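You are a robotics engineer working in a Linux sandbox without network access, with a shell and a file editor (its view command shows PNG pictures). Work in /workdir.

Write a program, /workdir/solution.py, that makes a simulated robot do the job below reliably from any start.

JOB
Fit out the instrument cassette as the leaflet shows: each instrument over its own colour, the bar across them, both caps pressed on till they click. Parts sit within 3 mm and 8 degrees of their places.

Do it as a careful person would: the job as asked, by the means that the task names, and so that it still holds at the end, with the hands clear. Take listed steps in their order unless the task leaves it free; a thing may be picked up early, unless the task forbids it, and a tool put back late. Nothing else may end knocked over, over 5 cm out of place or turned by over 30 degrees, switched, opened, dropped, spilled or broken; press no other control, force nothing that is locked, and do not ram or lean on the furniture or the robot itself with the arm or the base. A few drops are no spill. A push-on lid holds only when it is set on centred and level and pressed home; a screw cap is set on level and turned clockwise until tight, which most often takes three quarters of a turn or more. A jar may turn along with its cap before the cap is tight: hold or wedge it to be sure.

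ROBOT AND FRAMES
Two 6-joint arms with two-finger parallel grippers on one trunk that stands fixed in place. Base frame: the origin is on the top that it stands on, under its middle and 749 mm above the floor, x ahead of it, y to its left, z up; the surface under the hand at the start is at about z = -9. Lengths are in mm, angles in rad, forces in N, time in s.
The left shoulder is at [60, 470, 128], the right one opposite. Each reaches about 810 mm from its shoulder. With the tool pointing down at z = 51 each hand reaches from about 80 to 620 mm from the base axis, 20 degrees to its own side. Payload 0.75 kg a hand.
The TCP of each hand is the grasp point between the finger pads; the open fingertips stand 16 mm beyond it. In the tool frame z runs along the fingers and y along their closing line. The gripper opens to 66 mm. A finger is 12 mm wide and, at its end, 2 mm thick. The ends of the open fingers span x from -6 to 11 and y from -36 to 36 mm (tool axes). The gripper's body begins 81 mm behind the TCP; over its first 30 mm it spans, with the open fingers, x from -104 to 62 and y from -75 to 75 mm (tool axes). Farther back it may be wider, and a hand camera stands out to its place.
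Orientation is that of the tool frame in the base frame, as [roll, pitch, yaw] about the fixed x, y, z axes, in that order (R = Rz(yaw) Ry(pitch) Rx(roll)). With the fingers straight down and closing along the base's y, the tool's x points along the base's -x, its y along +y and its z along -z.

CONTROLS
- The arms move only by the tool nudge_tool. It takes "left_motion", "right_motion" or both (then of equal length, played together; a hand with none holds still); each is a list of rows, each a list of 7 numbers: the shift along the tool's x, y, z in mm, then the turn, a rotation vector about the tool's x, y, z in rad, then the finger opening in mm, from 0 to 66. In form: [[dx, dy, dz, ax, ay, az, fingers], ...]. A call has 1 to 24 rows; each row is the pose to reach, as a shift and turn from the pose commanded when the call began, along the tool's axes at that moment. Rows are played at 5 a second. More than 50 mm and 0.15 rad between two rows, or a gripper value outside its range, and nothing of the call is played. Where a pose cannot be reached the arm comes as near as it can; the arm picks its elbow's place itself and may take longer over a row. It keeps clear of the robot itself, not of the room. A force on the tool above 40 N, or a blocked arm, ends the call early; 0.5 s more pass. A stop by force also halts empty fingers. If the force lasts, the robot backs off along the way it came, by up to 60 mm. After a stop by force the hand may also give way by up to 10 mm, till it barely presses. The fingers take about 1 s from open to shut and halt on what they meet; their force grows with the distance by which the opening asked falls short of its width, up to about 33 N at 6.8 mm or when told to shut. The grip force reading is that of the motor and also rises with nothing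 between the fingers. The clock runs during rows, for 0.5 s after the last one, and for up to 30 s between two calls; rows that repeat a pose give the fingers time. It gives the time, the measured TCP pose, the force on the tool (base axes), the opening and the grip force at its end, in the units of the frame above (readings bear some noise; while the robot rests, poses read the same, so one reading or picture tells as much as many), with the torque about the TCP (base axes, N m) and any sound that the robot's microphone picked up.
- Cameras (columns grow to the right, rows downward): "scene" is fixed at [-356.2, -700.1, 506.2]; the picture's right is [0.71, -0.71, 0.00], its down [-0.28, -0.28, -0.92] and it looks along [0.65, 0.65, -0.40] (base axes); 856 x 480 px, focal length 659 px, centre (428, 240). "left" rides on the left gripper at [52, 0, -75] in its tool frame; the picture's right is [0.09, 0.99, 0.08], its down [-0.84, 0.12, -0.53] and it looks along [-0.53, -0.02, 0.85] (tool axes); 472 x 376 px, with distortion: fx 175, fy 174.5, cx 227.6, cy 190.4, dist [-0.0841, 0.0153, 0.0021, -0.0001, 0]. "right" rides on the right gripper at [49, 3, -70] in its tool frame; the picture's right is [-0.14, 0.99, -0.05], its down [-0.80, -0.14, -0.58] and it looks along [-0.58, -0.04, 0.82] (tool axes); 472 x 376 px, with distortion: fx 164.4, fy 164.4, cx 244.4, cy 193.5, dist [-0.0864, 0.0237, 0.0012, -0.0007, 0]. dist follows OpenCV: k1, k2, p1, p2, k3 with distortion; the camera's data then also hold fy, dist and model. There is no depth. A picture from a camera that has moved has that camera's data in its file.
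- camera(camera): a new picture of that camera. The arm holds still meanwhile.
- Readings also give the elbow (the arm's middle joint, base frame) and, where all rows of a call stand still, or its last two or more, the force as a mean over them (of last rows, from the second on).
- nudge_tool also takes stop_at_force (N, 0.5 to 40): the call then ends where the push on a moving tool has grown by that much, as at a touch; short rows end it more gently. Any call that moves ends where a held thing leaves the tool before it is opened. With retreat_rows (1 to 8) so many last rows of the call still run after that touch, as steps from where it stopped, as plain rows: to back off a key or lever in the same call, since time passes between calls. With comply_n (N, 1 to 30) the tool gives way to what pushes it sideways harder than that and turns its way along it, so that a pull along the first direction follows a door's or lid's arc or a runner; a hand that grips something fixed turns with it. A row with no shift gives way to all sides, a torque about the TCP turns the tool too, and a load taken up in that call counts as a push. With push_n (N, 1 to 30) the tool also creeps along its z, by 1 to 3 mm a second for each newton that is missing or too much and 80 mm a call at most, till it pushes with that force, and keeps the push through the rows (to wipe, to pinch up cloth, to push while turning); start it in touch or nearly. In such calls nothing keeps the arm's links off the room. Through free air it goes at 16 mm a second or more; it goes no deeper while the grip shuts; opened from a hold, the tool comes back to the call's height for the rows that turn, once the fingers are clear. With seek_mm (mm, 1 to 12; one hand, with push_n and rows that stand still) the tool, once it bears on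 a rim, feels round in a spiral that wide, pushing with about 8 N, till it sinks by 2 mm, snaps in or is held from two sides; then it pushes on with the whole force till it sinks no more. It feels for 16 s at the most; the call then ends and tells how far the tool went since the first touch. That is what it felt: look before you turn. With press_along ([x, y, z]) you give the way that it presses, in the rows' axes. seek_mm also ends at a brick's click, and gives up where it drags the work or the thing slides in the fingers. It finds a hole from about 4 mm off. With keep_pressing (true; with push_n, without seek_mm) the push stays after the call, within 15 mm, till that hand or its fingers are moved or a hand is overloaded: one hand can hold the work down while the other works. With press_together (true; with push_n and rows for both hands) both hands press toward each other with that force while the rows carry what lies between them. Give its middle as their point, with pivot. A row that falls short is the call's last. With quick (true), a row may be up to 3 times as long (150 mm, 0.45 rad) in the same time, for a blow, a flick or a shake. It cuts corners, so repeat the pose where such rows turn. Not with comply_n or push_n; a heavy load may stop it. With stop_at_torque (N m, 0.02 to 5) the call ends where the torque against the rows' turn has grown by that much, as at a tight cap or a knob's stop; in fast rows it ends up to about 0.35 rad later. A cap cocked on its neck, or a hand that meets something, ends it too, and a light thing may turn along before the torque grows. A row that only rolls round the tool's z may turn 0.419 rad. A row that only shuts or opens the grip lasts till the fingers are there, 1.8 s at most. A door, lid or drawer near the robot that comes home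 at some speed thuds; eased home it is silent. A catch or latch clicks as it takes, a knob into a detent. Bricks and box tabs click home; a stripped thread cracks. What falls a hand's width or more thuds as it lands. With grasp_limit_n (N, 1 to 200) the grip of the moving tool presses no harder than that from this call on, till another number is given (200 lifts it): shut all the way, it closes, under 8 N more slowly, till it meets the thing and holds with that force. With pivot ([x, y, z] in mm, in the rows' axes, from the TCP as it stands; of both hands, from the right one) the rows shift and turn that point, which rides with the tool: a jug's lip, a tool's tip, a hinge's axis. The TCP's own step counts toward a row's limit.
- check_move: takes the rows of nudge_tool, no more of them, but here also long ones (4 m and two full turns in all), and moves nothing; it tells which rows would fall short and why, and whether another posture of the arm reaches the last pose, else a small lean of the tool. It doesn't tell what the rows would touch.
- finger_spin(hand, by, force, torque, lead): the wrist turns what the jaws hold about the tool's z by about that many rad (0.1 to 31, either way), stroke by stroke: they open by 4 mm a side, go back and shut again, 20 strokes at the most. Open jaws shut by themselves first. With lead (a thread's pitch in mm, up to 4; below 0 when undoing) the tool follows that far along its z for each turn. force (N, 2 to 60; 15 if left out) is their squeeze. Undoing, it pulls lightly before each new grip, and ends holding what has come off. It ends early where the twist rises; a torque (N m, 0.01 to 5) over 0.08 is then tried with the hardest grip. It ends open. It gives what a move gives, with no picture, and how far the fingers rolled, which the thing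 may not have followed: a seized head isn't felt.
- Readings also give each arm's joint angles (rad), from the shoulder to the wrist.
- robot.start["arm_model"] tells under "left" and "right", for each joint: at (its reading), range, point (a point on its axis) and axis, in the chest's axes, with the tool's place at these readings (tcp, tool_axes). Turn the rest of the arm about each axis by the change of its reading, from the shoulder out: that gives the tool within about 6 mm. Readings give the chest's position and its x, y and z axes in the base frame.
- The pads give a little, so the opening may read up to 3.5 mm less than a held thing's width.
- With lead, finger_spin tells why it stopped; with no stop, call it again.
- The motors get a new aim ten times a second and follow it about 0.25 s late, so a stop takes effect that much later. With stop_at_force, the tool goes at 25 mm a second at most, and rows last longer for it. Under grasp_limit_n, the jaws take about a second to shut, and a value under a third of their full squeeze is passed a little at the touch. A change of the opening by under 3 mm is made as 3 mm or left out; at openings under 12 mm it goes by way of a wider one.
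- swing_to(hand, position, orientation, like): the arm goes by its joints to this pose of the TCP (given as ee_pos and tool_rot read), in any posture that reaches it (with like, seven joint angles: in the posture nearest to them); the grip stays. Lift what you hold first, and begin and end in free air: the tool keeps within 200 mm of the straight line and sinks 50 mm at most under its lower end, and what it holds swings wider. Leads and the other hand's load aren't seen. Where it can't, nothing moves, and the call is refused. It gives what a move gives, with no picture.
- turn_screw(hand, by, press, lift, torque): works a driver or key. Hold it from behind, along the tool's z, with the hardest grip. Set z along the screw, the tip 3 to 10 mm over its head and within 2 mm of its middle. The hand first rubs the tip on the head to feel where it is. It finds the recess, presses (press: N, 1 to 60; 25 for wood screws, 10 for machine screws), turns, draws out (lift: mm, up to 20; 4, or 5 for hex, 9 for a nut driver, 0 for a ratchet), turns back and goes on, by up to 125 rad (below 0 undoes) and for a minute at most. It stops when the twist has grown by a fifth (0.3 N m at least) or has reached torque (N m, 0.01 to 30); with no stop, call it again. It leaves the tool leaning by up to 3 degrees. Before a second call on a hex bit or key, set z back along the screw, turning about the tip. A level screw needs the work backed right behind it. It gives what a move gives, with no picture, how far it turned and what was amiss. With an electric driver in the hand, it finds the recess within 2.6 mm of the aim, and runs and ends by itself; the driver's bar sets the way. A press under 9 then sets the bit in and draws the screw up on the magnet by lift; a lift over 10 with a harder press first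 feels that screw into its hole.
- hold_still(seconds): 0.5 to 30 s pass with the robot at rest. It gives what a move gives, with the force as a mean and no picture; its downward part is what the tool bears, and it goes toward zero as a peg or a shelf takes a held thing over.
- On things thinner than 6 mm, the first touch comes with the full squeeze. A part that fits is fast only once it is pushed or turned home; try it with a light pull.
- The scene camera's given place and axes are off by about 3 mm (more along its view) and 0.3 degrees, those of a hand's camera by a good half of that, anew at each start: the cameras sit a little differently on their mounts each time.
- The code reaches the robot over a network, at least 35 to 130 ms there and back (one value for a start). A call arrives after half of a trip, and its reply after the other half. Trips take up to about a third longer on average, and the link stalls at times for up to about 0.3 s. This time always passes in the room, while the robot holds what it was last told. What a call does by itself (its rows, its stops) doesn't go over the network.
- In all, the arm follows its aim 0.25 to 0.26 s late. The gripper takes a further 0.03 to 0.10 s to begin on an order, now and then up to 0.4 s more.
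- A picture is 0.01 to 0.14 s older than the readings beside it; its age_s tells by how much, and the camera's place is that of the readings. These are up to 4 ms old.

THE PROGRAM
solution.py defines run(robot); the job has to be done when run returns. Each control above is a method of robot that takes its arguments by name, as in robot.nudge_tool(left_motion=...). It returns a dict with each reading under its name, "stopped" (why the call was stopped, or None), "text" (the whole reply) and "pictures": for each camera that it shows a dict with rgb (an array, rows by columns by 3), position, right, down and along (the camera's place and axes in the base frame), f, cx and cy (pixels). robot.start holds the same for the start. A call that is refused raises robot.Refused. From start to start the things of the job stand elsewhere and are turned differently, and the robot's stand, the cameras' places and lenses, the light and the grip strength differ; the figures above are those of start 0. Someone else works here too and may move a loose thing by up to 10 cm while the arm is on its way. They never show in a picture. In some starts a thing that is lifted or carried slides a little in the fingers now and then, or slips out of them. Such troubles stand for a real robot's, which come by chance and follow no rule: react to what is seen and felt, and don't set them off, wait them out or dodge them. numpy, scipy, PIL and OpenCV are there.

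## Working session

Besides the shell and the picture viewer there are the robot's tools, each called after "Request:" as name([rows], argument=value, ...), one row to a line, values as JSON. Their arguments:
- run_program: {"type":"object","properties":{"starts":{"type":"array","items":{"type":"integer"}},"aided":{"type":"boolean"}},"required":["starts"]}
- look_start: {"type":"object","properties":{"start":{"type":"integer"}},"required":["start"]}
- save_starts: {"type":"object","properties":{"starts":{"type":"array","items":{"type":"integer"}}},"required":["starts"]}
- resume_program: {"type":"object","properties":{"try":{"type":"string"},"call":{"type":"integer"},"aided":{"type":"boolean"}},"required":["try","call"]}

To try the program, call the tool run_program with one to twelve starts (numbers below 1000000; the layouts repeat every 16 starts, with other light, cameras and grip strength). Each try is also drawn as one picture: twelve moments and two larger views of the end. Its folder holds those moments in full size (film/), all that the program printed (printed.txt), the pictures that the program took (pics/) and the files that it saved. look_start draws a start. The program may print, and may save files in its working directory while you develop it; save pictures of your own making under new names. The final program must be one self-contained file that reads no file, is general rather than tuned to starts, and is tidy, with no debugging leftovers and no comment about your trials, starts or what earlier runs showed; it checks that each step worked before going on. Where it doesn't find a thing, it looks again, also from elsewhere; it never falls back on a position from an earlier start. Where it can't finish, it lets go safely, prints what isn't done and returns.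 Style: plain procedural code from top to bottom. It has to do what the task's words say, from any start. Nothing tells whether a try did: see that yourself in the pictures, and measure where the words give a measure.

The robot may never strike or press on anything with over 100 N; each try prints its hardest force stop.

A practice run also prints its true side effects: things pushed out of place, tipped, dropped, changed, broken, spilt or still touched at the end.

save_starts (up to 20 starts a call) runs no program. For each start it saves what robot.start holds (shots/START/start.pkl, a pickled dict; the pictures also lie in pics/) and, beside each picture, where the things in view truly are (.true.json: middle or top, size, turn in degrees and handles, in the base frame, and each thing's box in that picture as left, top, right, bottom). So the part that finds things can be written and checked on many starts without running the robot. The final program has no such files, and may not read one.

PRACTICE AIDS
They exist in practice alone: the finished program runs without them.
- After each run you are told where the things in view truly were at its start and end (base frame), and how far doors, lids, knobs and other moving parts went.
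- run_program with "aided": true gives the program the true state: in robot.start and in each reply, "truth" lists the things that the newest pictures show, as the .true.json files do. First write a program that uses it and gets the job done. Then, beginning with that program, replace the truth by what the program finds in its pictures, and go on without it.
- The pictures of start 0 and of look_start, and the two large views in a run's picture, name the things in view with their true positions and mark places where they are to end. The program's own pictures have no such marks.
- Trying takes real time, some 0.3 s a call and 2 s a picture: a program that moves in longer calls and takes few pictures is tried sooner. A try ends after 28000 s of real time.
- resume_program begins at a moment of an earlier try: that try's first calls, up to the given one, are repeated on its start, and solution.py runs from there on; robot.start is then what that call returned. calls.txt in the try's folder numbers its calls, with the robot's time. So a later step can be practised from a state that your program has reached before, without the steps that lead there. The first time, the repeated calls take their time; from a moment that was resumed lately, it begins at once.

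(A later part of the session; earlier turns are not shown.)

```bash
cd /workdir && cat src/30_camera.py src/40_cassette.py src/50_obstacles.py
```

```text
# ---------------------------------------------------------------- pictures

def camera_pose(picture, errors, table):
    hand = picture["hand"]
    return (arm_base(hand, errors, table) @ forward_kinematics(hand, picture["joints"] + errors[:6])
            @ ARMS[hand]["mount"] @ pose(errors[6:9], errors[9:12]))


def stated_pose(picture):
    axes = np.column_stack([picture["right"], picture["down"], picture["along"]])
    return pose(picture["position"], turn_of(axes))


def look(hand):
    """A picture from a hand's camera, with the camera's true pose as its "view"."""
    arm = ARMS[hand]
    reply = WORLD["robot"].camera(camera=hand)
    picture = dict(reply["pictures"][hand], hand=hand, width=WORLD["reply"][hand + "_gripper_width"])
    picture["joints"] = inverse_kinematics(hand, stated_pose(picture) @ inverse(arm["mount"]))
    picture["view"] = camera_pose(picture, arm["errors"], WORLD["table"])
    picture["tool"] = tool_pose(hand, picture["joints"])
    picture["id"] = sum(e[0] == "pic" for e in LOG)  #DBG
    LOG.append(("pic", dict(picture), reply.get("truth")))  #DBG
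    picture["free"] = free_of_fingers(picture)
    picture["colour"] = balanced(picture)
    return picture


def project(picture, points):
    """Pixels of points given in the camera's frame; far outside where they are not in view."""
    depth = np.maximum(points[..., 2], 1e-3)
    x, y = points[..., 0] / depth, points[..., 1] / depth
    r2 = np.minimum(x * x + y * y, 9)
    k1, k2, p1, p2, k3 = picture["dist"]
    gain = 1 + r2 * (k1 + r2 * (k2 + r2 * k3))
    column = picture["f"] * (x * gain + 2 * p1 * x * y + p2 * (r2 + 2 * x * x)) + picture["cx"]
    row = picture["fy"] * (y * gain + p1 * (r2 + 2 * y * y) + 2 * p2 * x * y) + picture["cy"]
    return np.where(r2[..., None] < 9, np.stack([column, row], -1) - 0.5, -1e4)


def rays(picture, pixels):
    """Directions of pixels in the camera's frame, scaled to a depth of 1."""
    lens = np.array([[picture["f"], 0, picture["cx"] - 0.5],
                     [0, picture["fy"], picture["cy"] - 0.5], [0, 0, 1]])
    flat = cv2.undistortPointsIter(np.asarray(pixels, float).reshape(-1, 1, 2), lens,
                                   np.array(picture["dist"], float), None, None, (3, 30, 1e-6))
    return np.c_[flat[:, 0], np.ones(len(flat))]


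def sample(image, pixels, outside=0):
    pixels = pixels.astype(np.float32)
    return cv2.remap(image, pixels[..., 0], pixels[..., 1], cv2.INTER_CUBIC, borderValue=outside)


def free_of_fingers(picture):
    """An image that is 1 where the fingers leave the view free."""
    free = np.pad(np.ones(np.subtract(picture["rgb"].shape[:2], 4), np.float32), 2)
    to_camera = inverse(picture["view"]) @ picture["tool"]
    for side in (-1, 1):
        sections = [[(x, side * (picture["width"] / 2 + y), z) for x in (x0, x1) for y in (y0, y1)]
                    for z, x0, x1, y0, y1 in FINGER]
        for front, back in zip(sections, sections[1:]):
            pixels = project(picture, apply(to_camera, front + back))
            hull = cv2.convexHull(np.int32(16 * pixels[pixels[:, 0] > -1e3]))
            cv2.fillConvexPoly(free, hull, 0, shift=4)
    free[int(picture["cy"] + 0.6 * picture["fy"]):] = 0
    return cv2.erode(free, np.ones((3, 3)))


def balanced(picture):
    """The picture's colours, scaled so that the grey that fills most of it is (1, 1, 1)."""
    rgb = picture["rgb"].astype(np.float32) + 1
    pixels = rgb[picture["free"] > 0][::7]
    light = pixels.mean(1)
    grey = (light > 0.6 * np.percentile(light, 80)) & (np.ptp(pixels, axis=1) < 0.4 * light)
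    pixels, light = (pixels[grey], light[grey]) if grey.any() else (pixels, light)
    return rgb / (np.median(pixels / light[:, None], axis=0) * np.median(light))


# ---------------------------------------------------------------- the cassette

def find_holes(picture, view):
    """Small dark round spots, as points on the cassette's floor seen from view in its frame."""
    reach = np.arange(-170, 170, 0.5)
    xs, ys = view[0, 3] + 60 * view[0, 2] + reach, view[1, 3] + 60 * view[1, 2] + reach
    floor = np.dstack(np.meshgrid(xs, ys, 0))
    grey = np.log(picture["rgb"].mean(2, dtype=np.float32) + 8)
    flat = sample(grey, project(picture, apply(inverse(view), floor)))
    spots = cv2.GaussianBlur(flat, (0, 0), 3.6) - cv2.GaussianBlur(flat, (0, 0), 1.8)
    peaks = (spots == cv2.dilate(spots, np.ones((7, 7)))) & (spots > 0.015) & (flat > 3)
    j, i = np.add(np.nonzero(peaks[1:-1, 1:-1]), 1)
    xx = spots[j, i + 1] + spots[j, i - 1] - 2 * spots[j, i] - 1e-9
    yy = spots[j + 1, i] + spots[j - 1, i] - 2 * spots[j, i] - 1e-9
    xy = (spots[j + 1, i + 1] + spots[j - 1, i - 1] - spots[j + 1, i - 1] - spots[j - 1, i + 1]) / 4
    holes = np.c_[xs[i] - (spots[j, i + 1] - spots[j, i - 1]) / (4 * xx),
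                  ys[j] - (spots[j + 1, i] - spots[j - 1, i]) / (4 * yy)]
    return holes[xx * yy - xy ** 2 > 0.22 * (xx + yy) ** 2]


def hole_kinds(cells):
    """For cells of the grid: 1 where a hole lies open, -1 where none shows, else 0."""
    x, y = np.moveaxis(FIRST_HOLE + cells * HOLE_PITCH, -1, 0)
    y, by_slots = abs(y), abs(x - SLOTS[3]) < 95
    covered = (abs(y - 41) < 3) | ((y > 51) & (abs((x - SLOTS[0] + 13) % 26 - 13) < 9))
    outside = np.any((cells < 0) | (cells >= HOLE_COUNT), axis=-1)
    none = outside | (by_slots & covered) | ((x > 92) & (abs(y - 14) < 3))
    return np.where(none, -1, ~(by_slots & (y > 44)))


def count_off(picture, view, cells):
    """The whole number of cells by which a grid fit is off, going by holes and colour patches."""
    scale = WORLD["scale"]
    shifts = np.array(list(itertools.product(range(-30, 31), range(-22, 23))))
    doubt = (hole_kinds(cells + shifts[:, None]) < 0).sum(1) + 4 * length(shifts) ** 0.25
    likely = np.argsort(doubt)[:60]
    edges = np.array([(1, -0.5), (1, 0.5), (-1, -0.5), (-1, 0.5), (-0.5, 1), (0.5, 1), (-0.5, -1), (0.5, -1)])
    middles = np.array(list(itertools.product(SLOTS, (-PATCH_ROW, PATCH_ROW))))
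    light = []
    for margin in (-2.5, 2.5):
        spots = (middles[:, None] + edges * np.add((10.5, 15.5), margin)).reshape(-1, 2)
        spots = np.pad(spots - shifts[likely, None] * HOLE_PITCH, ((0, 0), (0, 0), (0, 1))) * scale
        light.append(sample(picture["rgb"].min(2), project(picture, apply(inverse(view), spots))))
    doubt = doubt[likely] - 0.5 * (light[1] > 1.3 * light[0] + 8).sum(1)
    picture["votes"] = shifts[likely[doubt.argmin()]], np.sort(doubt)[:2].round(), len(cells)  #DBG
    return shifts[likely[doubt.argmin()]]


def locate_cassette(picture, rough=False):
    """The camera's pose in the cassette's frame, from the grid of holes in its floor, or None.

    Unless rough, the camera's height and tilt are trusted and few holes suffice.
    """
    pitch, first = HOLE_PITCH * WORLD["scale"], FIRST_HOLE * WORLD["scale"]
    view = inverse(WORLD["cassette"]) @ picture["view"]
    holes = find_holes(picture, view)
    if len(holes) < 30:
        return None
    sight = apply(inverse(view), np.c_[holes, np.zeros(len(holes))])
    sight /= sight[:, 2:]
    crowd = cKDTree(holes).query_ball_point(holes, 15, return_length=True)
    seed = holes[np.argmax(np.minimum(crowd, 12) - length(holes - view[:2, 3]) / 40)]
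    distance = length(holes - seed)

    # Turn, size and phase of the grid around the seed.
    radius = 20 if rough else 70
    near = (holes - seed)[distance < radius] @ (1, 1j)
    zooms = np.arange(0.8, 1.25, 0.02) if rough else [1]
    tries = np.outer(zooms, np.exp(1j * np.arange(-0.75, 0.75, 0.4 / radius))).ravel()
    turned = np.outer(tries, near)
    waves = np.exp(2j * np.pi * np.dstack([turned.real, turned.imag]) / pitch).mean(1)
    best = abs(waves).sum(1).argmax()
    onto = first + pitch * np.round((seed - first) / pitch) - pitch * np.angle(waves[best]) / (2 * np.pi)
    view = pose((*-seed, 0)) @ view
    view[:3, 3] *= abs(tries[best])
    view = pose((*onto, 0), (0, 0, np.angle(tries[best]))) @ view

    # Fit the pose to ever more holes, then count off which holes they are.
    spread = [9, 9, 30, 0.1, 0.1, 0.1] if rough else [3, 3, 0.3, 0.001, 0.001, 0.03]
    for limit in (20, 30, 45, 70, 110, 400, None) if rough else (70, 400, None):
        down = sight @ view[:3, :3].T
        cells = (view[:2, 3] - down[:, :2] * view[2, 3] / down[:, 2:] - first) / pitch
        on_grid = length(cells - cells.round()) < (0.2 if limit else 0.1)
        cells = cells.round()
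        if limit:
            on_grid &= distance < limit
        else:
            shift = count_off(picture, view, cells[on_grid])
            view, cells = pose((*shift * pitch, 0)) @ view, cells + shift
            on_grid &= hole_kinds(cells) > 0
        if on_grid.sum() < (6 if limit else 80 if rough else 30):
            return None
        grid = np.c_[first + pitch * cells[on_grid], np.zeros(on_grid.sum())] - view[:3, 3]

        def misfit(x):
            seen = apply(inverse(pose(x[:3], x[3:])), grid) @ view[:3, :3]
            return (seen[:, :2] / seen[:, 2:] - sight[on_grid, :2]).ravel() * picture["f"] / 0.1

        x = solve(misfit, spread, rounds=2 if limit else 4)
        view = pose(view[:3, 3] + x[:3], x[3:]) @ pose(-view[:3, 3]) @ view
    picture["fit"] = [on_grid.sum()]  #DBG
    return view


def fit_errors(pictures):
    """Explain the cassette's pose in all these pictures; return each picture's misfit."""
    cassette, count = WORLD["cassette"], len(ARM_ERRORS)

    def unpack(x):
        errors = dict(zip(SIDES, x[5:].reshape(2, count)))
        return cassette @ pose((x[0], x[1], 0), (0, 0, x[2])), x[3], 1 + x[4], errors

    def misfit(x):
        place, table, scale, errors = unpack(x)
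        rows = []
        for picture in pictures:
            view = inverse(place) @ camera_pose(picture, errors[picture["hand"]], table)
            turn = view[:3, :3] @ picture["located"][:3, :3].T
            rows += [(view[:3, 3] - picture["located"][:3, 3] * scale) / 0.2,
                     turn[(2, 0, 1), (1, 2, 0)] / 0.0007]
        return np.ravel(rows)

    start = np.r_[0, 0, 0, WORLD["table"], WORLD["scale"] - 1, ARMS["left"]["errors"], ARMS["right"]["errors"]]
    x = solve(misfit, np.r_[300, 300, 1, 15, 0.04, ARM_ERRORS, ARM_ERRORS], 4, start)
    WORLD["cassette"], WORLD["table"], WORLD["scale"], errors = unpack(x)
    for hand in SIDES:
        ARMS[hand]["errors"] = errors[hand]
    return abs(misfit(x)).reshape(-1, 6).max(1)


def drawn_in(hand, tool):
    """The pose, moved toward the shoulder as far as is needed to reach it."""
    toward = (shoulder(hand) - tool[:3, 3]) * (1, 1, 0)
    for share in np.arange(0, 0.6, 0.02):
        if reachable(hand, pose(toward * share) @ tool, margin=0.12):
            break
    return pose(toward * share) @ tool


def sight_cassette(hand, tool, pictures):
    """Look at the cassette from a tool pose and improve the calibration with what is seen."""
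    follow(hand, [drawn_in(hand, tool)])
    picture = look(hand)
    view = locate_cassette(picture, rough=True)
    if view is None:
        note("no cassette", picture["id"])  #DBG
        return False
    view[:3, 3] /= WORLD["scale"]
    pictures.append(dict(picture, located=view))
    m = fit_errors(pictures)
    note("cal", picture["id"], picture["votes"], picture["fit"][0], m.max(), m[-1], WORLD["scale"], WORLD["table"])  #DBG
    return True


def calibrate():
    """Find the cassette and, from views of it all round, the errors of both arms."""
    # Aim along and across the cassette, lean ahead and to the hand's side, yaw, distance.
    views = [(60, 0, 0, 0.1, 0, 100), (70, -30, -0.45, 0, 1.5, 90), (10, 0, -0.25, 0.5, 3.1, 110),
             (90, -40, 0.2, 0.1, 3.1, 85), (90, -30, -0.1, -0.3, 1.5, 85),
             (40, 20, -0.4, 0.3, 0, 85), (-30, 0, -0.2, 0.55, -1.5, 130), (90, 10, 0, 0, -1.5, 80)]
    pictures = []
    for hand, side in SIDES.items():
        for x, y in ((300, 80), (300, 200), (300, -40), (200, 120), (390, 120)):
            if sight_cassette(hand, pointing_down((x, y * side + 50 * (side < 0), 120)), pictures):
                break
        else:
            raise RuntimeError("the cassette was not found")
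        for along, across, ahead, aside, yaw, distance in views:
            aim = apply(WORLD["cassette"], (-along * side, across, 0))
            tool = pointing_down(aim, -yaw * side, (ahead, aside * side)) @ pose((-15, 0, -distance))
            sight_cassette(hand, tool, pictures)
        follow(hand, [drawn_in(hand, raised(tool_pose(hand), 70))])
        park(hand)
    misfits = fit_errors(pictures)
    note("misfits", misfits, WORLD["cassette"][:3, 3], np.degrees(yaw_of(WORLD["cassette"])))  #DBG
    for h in SIDES: note(h, ARMS[h]["errors"] * np.where(ARM_ERRORS < 1, 1000, 1))  #DBG
    LOG.append(("cal", [(p["id"], p["located"]) for p in pictures], {k: v for k, v in WORLD.items() if k not in ("robot", "reply")}, {h: dict(a) for h, a in ARMS.items()}))  #DBG
    return pictures


# ---------------------------------------------------------------- obstacles

def stereo_points(first, second):
    """World points of the corners that two pictures from nearby places share."""
    greys = [cv2.cvtColor(picture["rgb"], cv2.COLOR_RGB2GRAY) for picture in (first, second)]
    corners = cv2.goodFeaturesToTrack(greys[0], 900, 0.01, 4)
    if corners is None:
        return np.zeros((0, 3))
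    origin, ray = first["view"][:3, 3], rays(first, corners) @ first["view"][:3, :3].T
    guess = project(second, apply(inverse(second["view"]), origin + 330 * ray)).astype(np.float32)
    tracked, found, _ = cv2.calcOpticalFlowPyrLK(*greys, corners, guess[:, None].copy(), winSize=(11, 11),
                                                 maxLevel=2, flags=cv2.OPTFLOW_USE_INITIAL_FLOW)
    other = rays(second, tracked) @ second["view"][:3, :3].T
    across = np.cross(ray, other)
    depth = (np.cross(second["view"][:3, 3] - origin, other) * across).sum(1) / (length(across) ** 2 + 1e-12)
    points = origin + ray * depth[:, None]
    miss = length(project(second, apply(inverse(second["view"]), points)) - tracked[:, 0])
    return points[(found[:, 0] > 0) & (miss < 0.6) & (depth > 140) & (depth < 600)]


def find_leaflets(points):
    """The leaning sheets among these points, each as the corners of a wedge that holds it."""
    points = points[(points[:, 2] > 45) & (points[:, 2] < 330) & (points[:, 0] > 380)]
    chance, wedges = np.random.default_rng(0), []
    while len(points) >= 25:
        terms, sheet = np.c_[np.ones(len(points)), points[:, 1:]], np.zeros(len(points), bool)
        for _ in range(400):
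            three = chance.choice(len(points), 3, replace=False)
            plane = np.linalg.lstsq(terms[three], points[three, 0], rcond=None)[0]
            on = abs(terms @ plane - points[:, 0]) < 10
            ys = np.sort(points[on, 1])
            gaps = ys[:-1][np.diff(ys) > 70] + 1
            on &= np.searchsorted(gaps, points[:, 1]) == np.searchsorted(gaps, points[three[0], 1])
            if abs(plane[1]) < 0.8 and -0.1 < plane[2] < 1 and on.sum() > sheet.sum():
                sheet = on
        if sheet.sum() < 25:
            break
        plane = np.linalg.lstsq(terms[sheet], points[sheet, 0], rcond=None)[0]
        ends = points[sheet, 1].min() - 25, points[sheet, 1].max() + 25
        wedges.append([(plane @ (1, y, z) + back, y, z) for y in ends for z in (0, 300) for back in (0, 300)])
        note("leaflet", sheet.sum(), len(points), plane, np.array(ends), points[sheet, 2].max())  #DBG
        points = points[(points[:, 1] < ends[0]) | (points[:, 1] > ends[1])]
    return wedges


def look_ahead(hand):
    """Stereo points of what stands behind the work area on this hand's side."""
    side, pictures = SIDES[hand], []
    for y in (-25, -55):
        follow(hand, [pointing_down((360, y + 210 * side, 190), lean=(-1.05, 0))])
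        pictures.append(look(hand))
    park(hand)
    return stereo_points(*pictures)


def fixtures():
    """The leaflets, the robot's pole and the bases of its arms, each as corners of a hull."""
    ring = np.exp(2j * np.pi * (np.arange(8) + 0.5) / 8)
    columns = [(0, 62, 150), (0, 35, 700)]
    columns += [(complex(*shoulder(hand)[:2]), *size) for hand in SIDES for size in ((106, 20), (72, 190))]
    return WORLD["leaflets"] + [[(c.real, c.imag, z) for c in centre + radius * ring for z in (0, top)]
                                for centre, radius, top in columns]


def cassette_box(size, shift=(0, 0, -FLOOR_HEIGHT)):
    return apply(WORLD["cassette"], box(size, shift) * WORLD["scale"])


def note_obstacles(but=None):
    """Note the faces of all that the hand must miss, and how much extra room each one needs."""
    hulls = [extent(part["kind"], part["place"]) for part in WORLD["parts"] if part is not but]
    hulls += [cassette_box((12, 12, POST_TOP), (x, 0, 0)) for x in POSTS]
    hulls += [cassette_box((5, 179, 23), (141.5 * side, 0, 0)) for side in (-1, 1)]
    hulls += [cassette_box((288, 5, 23), (0, 87 * side, 0)) for side in (-1, 1)]
    WORLD["obstacles"] = [(ConvexHull(hull), room) for group, room in ((hulls, 0), (fixtures(), 7)) for hull in group]


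@functools.lru_cache(maxsize=None)
def hand_points(opening):
    """Points on the fingers and on the body of the hand, in its tool frame."""
    fingers = []
    for z in (*range(16, -30, -5), -38, -52, -68):
        x0, x1, y0, y1 = (np.interp(-z, -FINGER[:, 0], column) for column in FINGER.T[1:])
        fingers += [(x, side * (opening / 2 + y), z)
                    for side in (-1, 1) for x in (x0, 0, x1) for y in (y0, y1)]
    body = [point for spans in HAND_BODY
            for point in itertools.product(*(np.linspace(a, b, 2 + (b - a) // 45) for a, b in spans))]
    return np.array(fingers), np.array(body)


def clearance(hand, tool, opening, load=()):
    """The room, up to 15 mm, that is left round the hand and the points of a load in it."""
    fingers, body = (apply(tool, points) for points in hand_points(round(opening)))
    waist, lift = joints_for(hand, tool)[:2]
    elbow = apply(pose(shoulder(hand), (0, 0, waist)) @ pose(turn=(0, lift, 0)), [(-22, -30, 320), (-22, 30, 320)])
    points = np.vstack([fingers, body, apply(tool, np.reshape(load, (-1, 3)))])
    room = min(15, body[:, 2].min() - 20)

    # The walls ahead and to the left stand some way beyond all that lay on the table.
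    away = np.vstack([points, elbow])[:, None, :2] - WORLD["indoors"]
    room = min(room, (56 - away - 0.14 * abs(away[..., ::-1])).max(1).min())
    low, high = points.min(0) - 25, points.max(0) + 25
    for hull, extra in WORLD["obstacles"]:
        if np.all(hull.min_bound < high) and np.all(hull.max_bound > low):
            room = min(room, (points @ hull.equations[:, :3].T + hull.equations[:, 3]).max(1).min() - extra)
    return room


def travel(hand, goal, opening=None, load=()):
    """Go from a pose clear of the table to another, by the plainest way that is free."""
    start, width = tool_pose(hand), WORLD["reply"][hand + "_gripper_width"]
    routes = []
    for height in (0, 110, 160):
        ends = [drawn_in(hand, raised(end, max(height - end[2, 3], 0))) for end in (start, goal)]
        middle = (ends[0][:3, 3] + ends[1][:3, 3]) / 2
        detours = [[drawn_in(hand, pose((x, min(middle[1], 380), middle[2]) - end[:3, 3]) @ end) for end in ends] for x in (330, 250)]
        routes += [ends[:1] + detour + ends[1:] if height else detour for detour in [[]] + detours]
    rooms = []
    for route in routes:
        knots = [joints_for(hand, tool) for tool in (start, *route, goal)]
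        steps = [q for a, b in zip(knots, knots[1:]) for q in np.linspace(a, b, 2 + int(length((a - b) * (9, 9, 9, 4, 4, 3))))]
        room = [clearance(hand, tool_pose(hand, q), max(width, opening or 0), load) for q in steps]
        rooms.append(min(room) if all(reachable(hand, tool, 0.02) for tool in route) else -np.inf)
        if rooms[-1] > min(8, room[0] - 2, room[-1] - 2):
            break
    if len(rooms) > 1 or rooms[0] < 8: note("travel", np.array(rooms))  #DBG
    follow(hand, routes[np.argmax(rooms)] + [goal], opening)
```

```bash
cd /workdir && cat src/55_outline.py src/60_parts.py src/65_plan.py
```

```text
# ---------------------------------------------------------------- measuring a part

def solids_of(kind):
    """The convex pieces of a part that show a clear outline, each as an array of corners."""
    size, circle = KINDS[kind].size, np.exp(2j * np.pi * np.arange(24) / 24)
    if kind in INSTRUMENTS:
        sections = (-54, 2.5), (-47, 5.5), (47, 5.5), (54, 2.5)
        solids = [[(x, r * c.real, 5.5 + r * c.imag) for x, r in sections for c in circle]]
    elif kind == "comb":
        teeth = [(x, 13, 8) for x in TEETH] + [(x, 7.8, 3) for x in (-88.4, 88.4)]
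        solids = [box((*size[:2], 9.3))] + [
            np.vstack([box((foot, size[1], 17), (x, 0, 0)), box((top, *size[1:]), (x, 0, 0))])
            for x, foot, top in teeth]
    elif kind == "pot":
        solids = [[(14.2 * c.real, 14.2 * c.imag, z) for z in (1, 32) for c in circle]]
    elif kind == "cap":
        solids = [[(9.5 * c.real, 9.5 * c.imag, 14.5) for c in circle]]
    elif kind == "dispenser":
        solids = [box((26.8, 26.8, 0), (0, 0, 30.5))]
    else:
        solids = [box(size)]
    return [np.multiply(solid, WORLD["scale"]) for solid in solids]


def outline(solids, eye):
    """Points on the outline of the solids as seen from eye, and the outline's direction there."""
    def shadow(points):
        return np.float32((points[:, :2] - eye[:2]) * eye[2] / (eye[2] - points[:, 2:]))

    rims = [solid[cv2.convexHull(shadow(solid), returnPoints=False)[:, 0]] for solid in solids]
    points, directions = [], []
    for rim in rims:
        sides = np.roll(rim, -1, axis=0) - rim
        starts = np.r_[0, np.cumsum(length(sides))]
        spots = np.arange(0.7, starts[-1], 1.5)
        index = np.searchsorted(starts, spots) - 1
        directions.append(sides[index] / length(sides[index])[:, None])
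        points.append(rim[index] + directions[-1] * (spots - starts[index])[:, None])
    points, directions = np.vstack(points), np.vstack(directions)
    spots = shadow(points) @ (1, 1j)
    spots -= 0.8j * np.exp(1j * np.angle(shadow(points + directions) @ (1, 1j) - spots))
    covered = np.zeros(len(points), bool)
    for rim in rims:
        corners = shadow(rim) @ (1, 1j)
        covered |= np.all(((spots[:, None] - corners) * (np.roll(corners, -1) - corners).conj()).imag > 0, axis=1)
    return points[~covered], directions[~covered]


def find_edges(picture, kind, place, reach):
    """For the points of a part's outline that are in view, the best edge within reach mm."""
    to_camera = inverse(picture["view"]) @ place
    points, directions = outline(solids_of(kind), inverse(to_camera)[:3, 3])
    pixels = project(picture, apply(to_camera, points))
    normals = (project(picture, apply(to_camera, points + 0.1 * directions)) - pixels)[:, ::-1] * (-1, 1)
    normals /= length(normals)[:, None] + 1e-9
    span = np.maximum(reach * picture["f"] / length(apply(to_camera, points)), 1.5)[:, None]
    steps = np.arange(-np.ceil(span.max()) - 1.5, np.ceil(span.max()) + 2, 0.5)
    lines = pixels[:, None] + normals[:, None] * steps[:, None]
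    profile, free = sample(picture["colour"], lines) @ KINDS[kind].contrast, sample(picture["free"], lines) > 0.9
    drop = (profile[:, :-3] - profile[:, 3:]) * (free[:, :-3] & free[:, 3:])
    steps = steps[:-3] + 0.75
    best = (drop / (1 + (steps / span) ** 4))[:, 1:-1].argmax(1) + 1
    before, peak, after = (drop[np.arange(len(best)), best + i] for i in (-1, 0, 1))
    offsets = steps[best] + np.clip(0.25 * (after - before) / (abs(2 * peak - before - after) + 1e-9), -0.5, 0.5)
    seen = np.all(free[:, len(steps) // 2 - 1:len(steps) // 2 + 4], axis=1)
    return {"picture": picture, "points": points[seen], "normals": normals[seen], "strength": peak[seen],
            "pixels": (pixels + normals * offsets[:, None])[seen], "at_end": abs(directions[seen, 0]) < 0.95}


def fit_part(pictures, kind, place, spread, reaches=(6, 3, 1.5), frame=None):
    """Fit a part's pose, free by spread about a frame (its own by default), to its edges.

    Returns the pose and the share of the outline in view that lies on sharp edges.
    """
    frame = place if frame is None else frame
    offset, x = inverse(frame) @ place, np.zeros(7)
    for reach in reaches:
        edges = [find_edges(picture, kind, place, reach) for picture in pictures]
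        weights = np.clip(np.concatenate([edge["strength"] for edge in edges]) / SHARP_EDGE, 0.01, 1)
        if len(weights) < 12:
            return place, 0

        def misfit(x):
            moved, misses = frame @ pose(x[:3], x[3:6]) @ offset, []
            for edge in edges:
                pixels = project(edge["picture"], apply(inverse(edge["picture"]["view"]) @ moved, edge["points"]))
                misses.append(((pixels - edge["pixels"]) * edge["normals"]).sum(1) + x[6])
            return np.concatenate(misses) * weights / 0.4

        x = solve(misfit, np.r_[spread, 0.1] + 1e-6, 3, x)
        place = frame @ pose(x[:3], x[3:6]) @ offset
    sharp = weights ** 2 * (abs(misfit(x)) < 2.2 * weights)
    at_end = np.concatenate([edge["at_end"] for edge in edges])
    WORLD["edges"] = edges, x, misfit(x)  #DBG
    return place, np.mean([sharp[group].sum() / (group.sum() + 1) for group in (at_end, ~at_end)])


# ---------------------------------------------------------------- finding the parts

def likeness(colours, kind):
    """How much each of these balanced colours looks like a kind of part, from 0 to 1."""
    hue, saturation, value = cv2.split(cv2.cvtColor(np.maximum(colours, 0), cv2.COLOR_RGB2HSV))
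    _, hues, saturations, values, _ = KINDS[kind]
    hue = (hue - np.mean(hues) + 180) % 360 + np.mean(hues) - 180
    misses = ((hue - np.clip(hue, *hues)) * np.maximum(saturation, 0.15) / 3,
              (saturation - np.clip(saturation, *saturations)) / (0.02 + 0.12 * np.clip(saturation, *saturations)),
              (value / np.clip(value + 1e-3, *values) - 1) / 0.15)
    return np.exp(-sum(miss ** 2 for miss in misses)).astype(np.float32)


def overhead_views(pictures, grid):
    """For each picture, its colours at the points of a grid and how well it sees them."""
    views = []
    for picture in pictures:
        pixels = project(picture, apply(inverse(picture["view"]), grid))
        away = picture["view"][:3, 3] - grid
        weight = (sample(picture["free"], pixels) > 0.9) * (away[..., 2] / length(away)) ** 5
        views.append((sample(picture["colour"], pixels), weight))
    return views


def extent(kind, place, margin=0):
    """The corners of a box round a part, an instrument's tips included."""
    size = (158, 15, 11) if kind in INSTRUMENTS else np.add(KINDS[kind].size, (0, 0, 13 * (kind == "bur holder")))
    return apply(place, box(np.multiply(size, WORLD["scale"]) + 2 * margin, (0, 0, -margin)))


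def best_matches(alike, clutter, size):
    """Score, cell and yaw of the best spots that are alike over this size and clear around it."""
    cells = np.argwhere(alike - 0.8 * cv2.GaussianBlur(clutter, (0, 0), size[1] / 2) > 0.25)[:, ::-1]
    cells = np.r_[cells[::1 + len(cells) // 6000], [(0, 0)]]
    along, (end, side) = np.linspace(-1, 1, 12), size[:2] / 2 + 7
    middle = along * (size[0] / 2 - size[1] / 4)
    lines = np.r_[middle + 0.25j * size[1] * (-1) ** np.arange(12),
                  middle + 1j * side, middle - 1j * side, 2j * along + end, 2j * along - end] / MAP_CELL
    yaws, scores = np.arange(0, np.pi, 6 / size[0]), []
    for probes in np.outer(np.exp(1j * yaws), lines):
        probes = cells[:, None] + np.c_[probes.real, probes.imag]
        around = sample(clutter, probes[:, 12:]).reshape(-1, 2, 2, 12).mean(3).max(2)
        scores.append(sample(alike, probes[:, :12]).mean(1) - around @ (0.6, 0.2))
    yaws, scores, matches = yaws[np.argmax(scores, axis=0)], np.max(scores, axis=0), []
    while scores.max() > 0.15 and len(matches) < 6:
        best = scores.argmax()
        matches.append((scores[best], cells[best], yaws[best]))
        away = (cells - cells[best]) @ (1, 1j) * np.exp(-1j * yaws[best]) * MAP_CELL
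        scores[(abs(away.real) < end) & (abs(away.imag) < side)] = 0
    return matches


def spot_parts(pictures, kinds, low, high, taken):
    """Kind and pose of those of these parts that show between two corners, off the taken hulls."""
    xs, ys = (np.arange(a, b, MAP_CELL) for a, b in zip(low, high))
    views = {z: overhead_views(pictures, np.dstack(np.meshgrid(xs, ys, z))) for z in (11, 21)}
    vacant, found = np.ones((len(ys), len(xs)), np.float32), []
    for kind in sorted(kinds, key=list(KINDS).index):
        for hull in taken:
            cv2.fillConvexPoly(vacant, cv2.convexHull(np.int32((np.array(hull)[:, :2] - low) / MAP_CELL)), 0)
        size = np.multiply(KINDS[kind].size, WORLD["scale"])
        foot = RACK_HEIGHT * WORLD["scale"] * (kind in INSTRUMENTS)
        colours, weights = zip(*views[11 if foot + size[2] < 22 else 21])
        shares = np.float32(weights / (sum(weights) + 0.02))
        clutter = alike = sum(likeness(c, kind) * share for c, share in zip(colours, shares))
        if kind in ("bar", "dispenser", "cap"):
            gaudy = sum((np.ptp(c, axis=2) > 0.3 * c.max(2)) * share for c, share in zip(colours, shares))
            clutter = np.maximum(alike, 1.3 * gaudy)
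        candidates, neighbours = [], [place[:3, 3] for other, place in found if other in INSTRUMENTS]
        for score, (i, j), yaw in best_matches(alike * vacant, clutter, size):
            place = pose((xs[i], ys[j], foot), (0, 0, yaw))
            best = [k for k in np.argsort(-shares[:, j, i])[:3] if shares[k, j, i] > 0]
            fits = [fit_part([pictures[k]], kind, place, freedom(kind)) for k in best]
            support = np.average([fit[1] for fit in fits], weights=shares[best, j, i])
            if kind == "black" and neighbours:
                support *= 1 - 0.3 * (length(np.array(neighbours) - place[:3, 3]).min() > 150)
            candidates.append((score ** 0.5 * support, max(fits, key=lambda fit: fit[1])[0]))
        score, place = max(candidates, key=lambda candidate: candidate[0], default=(0, None))
        note("spot", kind, *["%.2f@%d,%d" % (c[0], *c[1][:2, 3]) for c in sorted(candidates, key=lambda c: -c[0])[:3]])  #DBG
        if score > 0.45:
            found.append((kind, right_way_round(pictures, kind, place) if kind in INSTRUMENTS else place))
            taken = [extent(kind, place, 4)]
    return found


def freedom(kind):
    """How far the shift and turn of a part that lies at rest may differ from a rough guess."""
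    if kind in INSTRUMENTS:
        return 10, 10, 1, 0, 0.01, 0.2
    return 10, 10, 0.3, 0, 0, 0.2 * (kind not in ("pot", "cap"))


def right_way_round(pictures, kind, place):
    """An instrument's pose, turned end for end if its steel tips show that it lies that way."""
    if kind == "red":
        tips = 72 + 6 * np.exp(1j * np.r_[0.7:2.4:10j, -0.7:-2.4:10j])
    else:
        bends = TIPS.get(kind, BENT_TIP)
        tips = np.concatenate([np.linspace(a, b, 8) for a, b in zip(bends, bends[1:])])
        tips = np.r_[tips, -tips.conj()]
    plane = np.dstack(np.meshgrid(np.arange(-90, 90, 0.5), np.arange(-16, 16, 0.5), 5.5)) * WORLD["scale"]
    spots = 2 * (np.outer((1, -1), tips) + 90 + 16j)
    votes = np.zeros(2)
    for picture in pictures:
        pixels = project(picture, apply(inverse(picture["view"]) @ place, plane))
        light = np.log(np.maximum(sample(picture["colour"], pixels).mean(2), 0) + 0.2)
        lines = abs(light - cv2.GaussianBlur(light, (0, 0), 3))
        seen = cv2.erode(sample(picture["free"], pixels), np.ones((15, 15))) > 0.9
        votes += sample((np.minimum(lines, 0.15) - 0.015) * seen, np.dstack([spots.real, spots.imag])).mean(1)
    note("way", kind, 100 * votes)  #DBG
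    return place @ pose(turn=(0, 0, np.pi * votes.argmax()))


# ---------------------------------------------------------------- planning

def grips_of(kind):
    """Ways to hold a part: cost, fingertips' place on it, yaw of the hand, width held."""
    size, ways = np.multiply(KINDS[kind].size, WORLD["scale"]), (0, np.pi)
    if kind in INSTRUMENTS:
        return [(abs(x) / 30, (x, 0, 1), yaw, size[1]) for x in (0, -16, 16) for yaw in ways]
    if kind == "comb":
        return [(abs(x * np.cos(yaw) + 30) / 70, (x * WORLD["scale"], 0, 9), yaw, size[1]) for x in TEETH for yaw in ways]
    if kind == "bar":
        return [(abs(x - 48) / 25, (-x * np.cos(yaw), 0, 3), yaw, size[1]) for x in (48, 65, 85, 0, -50) for yaw in ways]
    if kind == "bur holder":
        return [(1.5 * (i % 2), (0, 0, 14), i * np.pi / 2, size[1 - i % 2]) for i in range(4)]
    count, height = {"dispenser": (4, 15), "pot": (12, 16), "cap": (12, 4)}[kind]
    return [(0, (0, 0, height), 2 * np.pi * i / count, size[1]) for i in range(count)]


def turned_copies(kind, place):
    """The poses in which a part looks the same as in this one."""
    count = 1 if kind in INSTRUMENTS else {"dispenser": 4, "pot": 12, "cap": 12}.get(kind, 2)
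    return [place @ pose(turn=(0, 0, 2 * np.pi * i / count)) for i in range(count)]


def overlook(hand, part, tool):
    """A pose like this one of the tool, from which its camera takes in the whole part."""
    centred = pose(part["place"][:3, 3] + (0, 0, 10) - tool[:3, 3]) @ tool
    return drawn_in(hand, centred @ pose((-10, 0, -90 - 0.3 * KINDS[part["kind"]].size[0])))


def strain(hand, tool, opening):
    """The cost of being near joint limits or obstacles at a pose and above it; inf if too near."""
    joints = np.array([joints_for(hand, raised(tool, height)) for height in (0, 60)])
    margin = np.minimum(joints - JOINT_LOW, JOINT_HIGH - joints).min()
    if margin < 0.07:
        return np.inf
    room = min(clearance(hand, raised(tool, height), opening) for height in (0, 30))
    if room < -4:
        return np.inf
    return 6 * max(0, 0.35 - margin) + 0.15 * max(0, 8 - room) + 2 * max(0, 1.5 - room)


def robot_agrees(hand, poses, opening):
    """Whether the robot, which keeps clear of its own body, would go through these poses."""
    origin = inverse(forward_kinematics(hand, ARMS[hand]["command"]))
    knots = [ARMS[hand]["command"]] + [joints_for(hand, tool) for tool in poses]
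    path = [*np.linspace(knots[0], knots[1], 6)[1:], *knots[2:]]
    moves = [origin @ forward_kinematics(hand, q) for q in path]
    reply = WORLD["robot"].check_move(**{hand + "_motion": [np.r_[m[:3, 3], turn_of(m), opening].tolist() for m in moves]})
    if reply.get(hand + " hand would fall short"): note("refused", reply["text"][:300])  #DBG
    return not reply.get(hand + " hand would fall short")


def pick_options(part, hands):
    """All ways to come at a part, the plainest first.

    A part that is not a rod tips to follow fingers that lean sideways, and so sits askew in them.
    """
    options, rod = [], part["kind"] in INSTRUMENTS
    for (cost, spot, yaw, width), pitch, lean in itertools.product(grips_of(part["kind"]), PITCHES, LEANS):
        tips = pointing_down(np.add(spot, (0, 0, 5 * abs(pitch))), yaw)
        back = pose(turn=(0, pitch, 0)) @ pose((0, 0, -TCP_TO_TIP))
        pivot = 4.5 if rod else 0
        leaning = raised(tips, 0.4 * width * abs(lean) * (not rod)) @ pose((0, 0, -pivot), (lean, 0, 0)) @ pose((0, 0, pivot)) @ back
        cost += 5 * pitch ** 2 + 1.5 * max(0, -pitch) + 5 * abs(lean)
        options += [{"hand": hand, "cost": cost, "pick": part["place"] @ leaning, "width": width,
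                     "grip": leaning if rod else tips @ back, "askew": lean != 0 and not rod} for hand in hands]
    return sorted(options, key=lambda option: option["cost"])


def plan_move(part, places, hands=tuple(SIDES), askew=False, ask=True):
    """The best way for one hand to take a part to one of these poses, or None."""
    best, targets = {"cost": np.inf}, [copy for place in places for copy in turned_copies(part["kind"], place)]
    for option in pick_options(part, hands):
        hand, width = option["hand"], option["width"]
        if option["cost"] > best["cost"] - 0.3:
            break
        if option["askew"] and not askew:
            continue
        cost = option["cost"] + strain(hand, option["pick"], width + PICK_GAP)
        if cost > best["cost"] - 0.05 or cost == np.inf:
            continue
        costs = [cost + strain(hand, target @ option["grip"], width + RELEASE_GAP) for target in targets]
        if min(costs) < best["cost"] - 0.05 and (
                not ask or robot_agrees(hand, [raised(option["pick"], 60), option["pick"]], width + PICK_GAP)):
            best = dict(option, cost=min(costs), target=targets[np.argmin(costs)])
    return best if "hand" in best else None
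```

```bash
cd /workdir && cat src/70_handle.py src/80_start.py src/90_run.py && cat build.py && cat dev/lg.py && cat dev/n.sh && ls dev runs* 2>/dev/null | head -80
```

```text
# ---------------------------------------------------------------- handling

def in_cassette(shift, yaw=0.0):
    return pose(np.multiply(shift, WORLD["scale"]), (0, 0, yaw))


def occupied(parts):
    return fixtures() + [cassette_box((296, 186, 23))] + [extent(part["kind"], part["place"], 3) for part in parts]


def survey(parts):
    """Look over the whole table with both hands and note where these parts lie."""
    pictures = []
    for hand, side in SIDES.items():
        stations = [(300, 400, -1.9 if side > 0 else 2.9), (220, 230, 3.3), (220, 130, 2.6),
                    (320, 120, 0), (420, 270, 0), (440, 380, -0.5 if side > 0 else 0)]
        for x, y, yaw in stations:
            follow(hand, [drawn_in(hand, pointing_down((x, y * side, 230), -yaw * side))], WIDE_OPEN)
            pictures.append(look(hand))
        park(hand)
        pictures.append(look(hand))
    others = [part for part in WORLD["parts"] if not any(part is p for p in parts)]
    found = spot_parts(pictures, [part["kind"] for part in parts], (10, -560), (720, 720), occupied(others))
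    for part in parts:
        part["place"] = None
    for kind, place in found:
        next(part for part in parts if part["kind"] == kind and part["place"] is None)["place"] = place
    WORLD["parts"] = others + [part for part in parts if part["place"] is not None]


def track_cassette(picture):
    """Update the cassette's pose, and that of all in it, from a picture; whether it showed."""
    view = locate_cassette(picture)
    if view is not None:
        seen = picture["view"] @ inverse(view)
        note("cassette", picture["id"], picture["votes"], picture["fit"], (inverse(WORLD["cassette"]) @ seen)[:3, 3], 1000 * turn_of(inverse(WORLD["cassette"]) @ seen))  #DBG
        WORLD["cassette"] = seen
        for part in WORLD["parts"]:
            if "seat" in part:
                part["place"] = seen @ part["seat"]
    else: note("no cassette", picture["id"])  #DBG
    return view is not None


def take_turn(hand):
    """Get the other hand out of the way."""
    if WORLD.get("working", hand) != hand:
        other = WORLD["working"]
        travel(other, pointing_down((320, 370 * SIDES[other], 210)))
        park(other)
    WORLD["working"] = hand


def look_over(part, hand, tool):
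    """Measure a loose part from above; return that picture."""
    take_turn(hand)
    kind, others = part["kind"], [other for other in WORLD["parts"] if other is not part]
    above = overlook(hand, part, tool)
    travel(hand, above, WIDE_OPEN)
    picture = look(hand)
    middle = part["place"][:2, 3]
    reach = 130 + KINDS[kind].size[0] / 2
    found = spot_parts([picture], [kind], middle - reach, middle + reach, occupied(others))
    if not found:
        part["place"] = None
        raise Setback(f"the {kind} is not where it was")
    place, support = fit_part([picture], kind, found[0][1], freedom(kind), (3, 1.5))
    place = min(turned_copies(kind, place), key=lambda copy: length(turn_of(inverse(copy) @ part["place"])))
    note("over", picture["id"], (inverse(part["place"]) @ place)[:3, 3], support)  #DBG
    LOG.append(("fit", picture["id"], kind, place, "over"))  #DBG
    part["place"] = place
    return picture


def pick_up(part, plan, overhead):
    """Grip a part as planned and lift it; return its pose in the tool's frame."""
    hand, kind, width = plan["hand"], part["kind"], plan["width"]
    approach = inverse(part["place"]) @ plan["pick"]
    hover = extent(kind, part["place"])[:, 2].max() + 14 - apply(plan["pick"], (0, 0, TCP_TO_TIP))[2]
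    travel(hand, raised(plan["pick"], hover + 35))
    settle(hand, raised(plan["pick"], hover), 3, opening=width + PICK_GAP)
    picture = look(hand)
    place, support = fit_part([overhead, picture], kind, part["place"], np.add(freedom(kind), (0, 0, 1.5, 0, 0, 0)))
    note("both", (inverse(part["place"]) @ place)[:3, 3], support)  #DBG
    place, support = fit_part([picture], kind, place, np.multiply(freedom(kind), 0.1), (3, 1.5))
    note("near", picture["id"], (inverse(part["place"]) @ place)[:3, 3], place[2, 3], support)  #DBG
    LOG.append(("fit", picture["id"], kind, place, "near"))  #DBG
    if support < 0.35:
        raise Setback(f"the {kind} has moved")
    part["place"] = place
    settle(hand, raised(place @ approach, hover - 10), 1.5)
    settle(hand, place @ approach, 0.8, tries=3)
    set_fingers(hand, 0)
    note("grip", WORLD["reply"][hand + "_gripper_width"], width, WORLD["reply"][hand + "_grasp_force"], (inverse(place @ approach) @ tool_pose(hand))[:3, 3])  #DBG
    check_grip(hand, kind, width)
    held = inverse(plan["grip"]) if plan["askew"] else inverse(tool_pose(hand)) @ place
    held[1, 3] = inverse(plan["grip"])[1, 3]
    lift = CARRY_HEIGHT - place[2, 3]
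    follow(hand, [raised(tool_pose(hand), height) for height in (lift / 3, lift)], step=20, free=False)
    return held


def check_grip(hand, kind, width):
    if not -4.5 < WORLD["reply"][hand + "_gripper_width"] - width < 3:
        raise Setback(f"the {kind} is not in the fingers")


def measure_held(picture, kind, held, spread):
    """A held part's pose in the tool's frame, measured anew."""
    tool = picture["tool"]
    tips = tool @ pose((0, 0, TCP_TO_TIP - 3))
    place, support = fit_part([picture], kind, tool @ held, spread, (3, 1.5, 1), tips)
    note("held", picture["id"], WORLD["edges"][1] * (1, 1, 1, 1000, 1000, 1000, 1), support)  #DBG
    LOG.append(("fit", picture["id"], kind, place, "held"))  #DBG
    return inverse(tool) @ place


def slack(kind):
    """How far a part may shift and turn in the fingers as they take it up."""
    long = KINDS[kind].size[0] > 100
    return np.array([1.5, 1, 0.3, 0.003, 0.01 if long else 0.003, 0.02 * (kind not in ("pot", "cap"))])


def put_in(part, plan, held, seat):
    """Carry a held part to its seat in the cassette, lower it and let go."""
    hand, kind, width = plan["hand"], part["kind"], plan["width"]
    held = measure_held(look(hand), kind, held, slack(kind))
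    size = np.multiply(KINDS[kind].size, WORLD["scale"])
    load = apply(held, np.linspace((-size[0] / 2, 0, 0), (size[0] / 2, 0, 0), 12))
    entry = {"comb": 5, "bar": POST_TOP - BAR_SEAT, "cap": POST_TOP - CAP_SEAT}.get(kind, 8) * WORLD["scale"]

    def above(height):
        return raised(WORLD["cassette"] @ seat @ inverse(held), height)

    travel(hand, above(max(CARRY_HEIGHT - seat[2, 3], entry + 18)), load=load)
    for height, tolerance in ((entry + 8, 1.5), (entry + 2, 0.4)):
        check_grip(hand, kind, width)
        picture = look(hand)
        track_cassette(picture)
        held = measure_held(picture, kind, held, slack(kind) * 0.3)
        settle(hand, above(height), tolerance, load[[0, -1]], 8)
    picture = look(hand); track_cassette(picture); measure_held(picture, kind, held, slack(kind) * 0.3)  #DBG
    for height in (entry - 3, -2):
        follow(hand, [above(height)], step=8, free=False)
        note("lower", height, (inverse(WORLD["cassette"] @ seat) @ tool_pose(hand) @ held)[:3, 3], np.array(WORLD["reply"][hand + "_force"]), WORLD["reply"].get("sound"))  #DBG
    if kind == "cap":
        for height in (-6, -10, -14, -18, -22):
            follow(hand, [above(height)], step=8, free=False)
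            note("press", height, (inverse(WORLD["cassette"] @ seat) @ tool_pose(hand) @ held)[:3, 3], np.array(WORLD["reply"][hand + "_force"]), WORLD["reply"]["text"][-150:] if "click" in WORLD["reply"]["text"] else "")  #DBG
            if "click" in WORLD["reply"]["text"]:
                break
        follow(hand, [tool_pose(hand)], free=False)
        drive(hand, [ARMS[hand]["joints"] + ARMS[hand]["lag"].mean(0)])
    set_fingers(hand, width + RELEASE_GAP)
    follow(hand, [above(height) for height in (15, 70)], step=20)
    part["place"], part["seat"] = WORLD["cassette"] @ seat, seat
    travel(hand, overlook(hand, part, above(0)), WIDE_OPEN)
    picture = look(hand)
    track_cassette(picture)
    place, support = fit_part([picture], kind, part["place"], (3, 3, 3, 0.01, 0.03, 0.05), (3, 1.5))
    LOG.append(("fit", picture["id"], kind, place, "check"))  #DBG
    note("check", picture["id"], WORLD["edges"][1] * (1, 1, 1, 1000, 1000, 1000, 1), support)  #DBG


def wake(robot):
    """Set up the state from the first readings and clear the middle of the table."""
    WORLD.clear()
    WORLD.update(robot=robot, table=-5.0, scale=1.0,
                 cassette=pose((340, 50, FLOOR_HEIGHT), (0, 0, -np.pi / 2)))
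    for hand in SIDES:
        ARMS[hand] = {"opening": WIDE_OPEN, "lag": JOINT_LAG.copy(), "errors": 0 * ARM_ERRORS}
    take_readings(robot.start, restart=True)
    for hand, arm in ARMS.items():
        tool = forward_kinematics(hand, arm["joints"])
        arm["mount"] = inverse(tool) @ stated_pose(robot.start["pictures"][hand])
    for hand in SIDES:
        park(hand)


def work(robot):
    wake(robot)
    calibrate()
    WORLD["leaflets"] = find_leaflets(np.vstack([look_ahead(hand) for hand in SIDES]))
    steps = [("comb", in_cassette((SLOTS[3], y, 0))) for y in (COMB_ROW, -COMB_ROW)]
    steps += [(kind, in_cassette((x, 0, INSTRUMENT_SEAT), np.pi / 2)) for kind, x in zip(INSTRUMENTS, SLOTS)]
    steps += [(kind, in_cassette(pocket)) for kind, pocket in POCKETS.items()]
    steps += [("bar", in_cassette((SLOTS[3], 0, BAR_SEAT)))]
    steps += [("cap", in_cassette((x, 0, CAP_SEAT))) for x in POSTS]
    WORLD["parts"] = []
    survey([{"kind": kind} for kind, _ in steps])
    tops = [np.subtract(corner[:2], (80, 60)) for wedge in WORLD["leaflets"] for corner in wedge[2::4]]
    WORLD["indoors"] = np.array([part["place"][:2, 3] for part in WORLD["parts"]] + [SHOULDER[:2] + 50] + tops)
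    for kind, seat in steps:
        for attempt in range(3):
            note("====", kind)  #DBG
            plans = []
            for part in WORLD["parts"]:
                if part["kind"] == kind and "seat" not in part:
                    note_obstacles(part)
                    plans.append((plan_move(part, [WORLD["cassette"] @ seat]), part))
            plans = [p for p in plans if p[0]]
            if not plans:
                print("skip", kind); break
            plan, part = min(plans, key=lambda p: p[0]["cost"]); hand = plan["hand"]
            note_obstacles(part)
            try:
                picture = look_over(part, plan["hand"], plan["pick"])
                plan = plan_move(part, [WORLD["cassette"] @ seat], [plan["hand"]])
                note("plan", plan["hand"], plan["cost"], plan["grip"][:3, 3], plan["grip"][:3, 2], plan["grip"][:3, 0])  #DBG
                seat = inverse(WORLD["cassette"]) @ plan["target"]
                put_in(part, plan, pick_up(part, plan, picture), seat)
                break
            except Setback as trouble:
                print(round(WORLD["reply"]["time_s"]), kind, str(trouble)[:90]); note("SETBACK", trouble)
                set_fingers(hand, 40)
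                follow(hand, [drawn_in(hand, raised(tool_pose(hand), 150 - tool_pose(hand)[2, 3]))], WIDE_OPEN); look(hand)
                park(hand)
                survey([p for p in WORLD["parts"] if "seat" not in p])
    take_turn("right")


def run(robot):
    t0 = time.process_time()  #DBG
    try:  #DBG
        work(robot)
    except Exception:  #DBG
        print(traceback.format_exc()[-300:])  #DBG
    note("cpu", time.process_time() - t0)  #DBG
    pickle.dump(LOG, open("log.pkl", "wb"))  #DBG
    open("notes.txt", "w").write("".join("%.0f %s\n" % e[1:] for e in LOG if e[0] == "note"))  #DBG
import glob,sys,re
s=''.join(open(f).read() for f in sorted(glob.glob('/workdir/src/[0-9]*.py')))
open('/workdir/dev/sol.py','w').write(s)
if 'final' in sys.argv:
    s=''.join(l for l in s.splitlines(True) if '#DBG' not in l); s=re.sub(r'\n{4,}','\n\n\n',s).rstrip()+'\n'
open('/workdir/solution.py','w').write(s)
import pickle,time,glob,sys,numpy as np,cv2
sys.path.insert(0,'/workdir/dev')
import sol
from sol import *
from mont import mont
np.set_printoptions(precision=2,suppress=True,linewidth=170)
def show(ims,cols=2,sc=1.0,f='a'): mont([np.ascontiguousarray(i[...,::-1]) for i in ims],f'/workdir/v/{f}.png',cols,sc)
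def load(run,s=None):
    d=glob.glob('/workdir/runs/%03d_start%s'%(run,'*' if s is None else s))[0]
    L=pickle.load(open(d+'/log.pkl','rb')); LOG.clear()
    for e in L:
        if e[0]=='cal': WORLD.update(e[2],reply={'time_s':0}); ARMS.update(e[3])
    return L,[dict(e[1],truth=e[2]) for e in L if e[0]=='pic']
def notes():
    for e in LOG:
        if e[0]=='note': print(e[2])
    LOG.clear()
from cam import ruler
def plane(p,F,x0,x1,y0,y1,res,step=10,gain=1,gamma=1):
    X,Y=np.meshgrid(np.arange(x0,x1,res),np.arange(y1,y0,-res))
    im=sample(p['rgb'],project(p,apply(inverse(p['view'])@F,np.dstack([X,Y,0*X]))))
    im=np.clip((im/255.)**gamma*255*gain,0,255).astype(np.uint8)
    return ruler(im,x0,y1,res,step) if step else im
def old6():
    load(11); from cam import pics
    P=pics('006_start0')
    for k,p in enumerate(P):
        h=p['hand']=p['name']; p['joints']=inverse_kinematics(h,stated_pose(p)@inverse(ARMS[h]['mount'])); p['view']=camera_pose(p,ARMS[h]['errors'],WORLD['table']); p['tool']=tool_pose(h,p['joints']); p['width']=p['read'][h+'_gripper_width']; p['id']=k
    return P
SIDE=np.array([[1,0,0,0],[0,0,-1,0],[0,1,0,0],[0,0,0,1.]])
def at(x,y,yaw,z=0): return pose((x,y,z),(0,0,np.radians(yaw)))
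def prep(p):
    p['free']=free_of_fingers(p); p['colour']=balanced(p); return p
def truth(P): return list({(t['name'],round(t['centre'][0]/5),round(t['centre'][1]/5)):t for p in P for t in p['truth'] or []}.values())
def edge(p):
    im=p['rgb'].copy(); m=p['free'].astype(np.uint8); im[m!=cv2.dilate(m,np.ones((3,3)))]=(255,0,0); return im
SURV=[(10,0),(12,1),(12,3),(12,4),(12,9),(12,10),(12,11),(12,12),(12,14)]
def overlay(p,k,place,n=300,pad=14,edges=True,m=None):
    tc=inverse(p['view'])@place; pts,_=outline(solids_of(k),inverse(tc)[:3,3]); px=project(p,apply(tc,pts)); q=np.clip(px[px[:,0]>-1e3],0,(471,375))
    if not len(q): return np.zeros((n,m or n,3),np.uint8)
    m=m or n; c=(q.min(0)+q.max(0))/2; z=min(m/(np.ptp(q[:,0])+2*pad),n/(np.ptp(q[:,1])+2*pad)); A=np.array([[z,0,m/2-c[0]*z],[0,z,n/2-c[1]*z]])
    im=cv2.warpAffine(p['rgb'],A,(m,n),flags=cv2.INTER_CUBIC)
    for a in px: cv2.circle(im,tuple(np.int32(16*(A@np.r_[a,1]))),10,(255,255,0) if k!='yellow' else (0,0,255),-1,cv2.LINE_AA,4)
    return im
def label(im,t): cv2.putText(im,t,(3,14),0,.45,(255,255,255),1,cv2.LINE_AA); return im
# n.sh run start from-regex to-regex [drop-regex]
sed -n "/$3/,/$4/p" /workdir/runs/$(printf %03d $1)_start$2/notes.txt | sed -E 's/\(array.*\]\), ([0-9]+)\) \[np.int64\(([0-9]+)\)\]/n\2/; s/ +/ /g; s/\[ /[/g; s/ \]/]/g' | grep -Ev "${5:-^$}" | cut -c1-160
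dev:
a1.py
a10.py
a11.py
a12.py
a13.py
a2.py
a3.py
a4.py
a5.py
a6.py
a7.py
a8.py
a9.py
b1.py
b2.py
b3.py
b4.py
base.py
c0.py
c1.py
c2.py
c3.py
c4.py
c5.py
c6.py
c7.py
c8.py
c9.py
cal.pkl
cal2.pkl
cal3.pkl
cam.py
d1.py
d2.py
d3.py
d4.py
d5.py
d6.py
fits.py
kin.py
lay.py
lg.py
mont.py
mosaic.npy
n.sh
p6.pkl
sol.py
survey_snip.txt

runs:
002_start3
003_start0
004_start0
004_start1
004_start2
004_start3
005_start0
005_start1
005_start2
006_start0
008_start2
008_start4
008_start5
009_start0
009_start2
009_start4
009_start7
010_start0
011_start0
012_start1
012_start10
012_start11
012_start12
012_start14
012_start3
012_start4
012_start9
013_start0
014_start3
```

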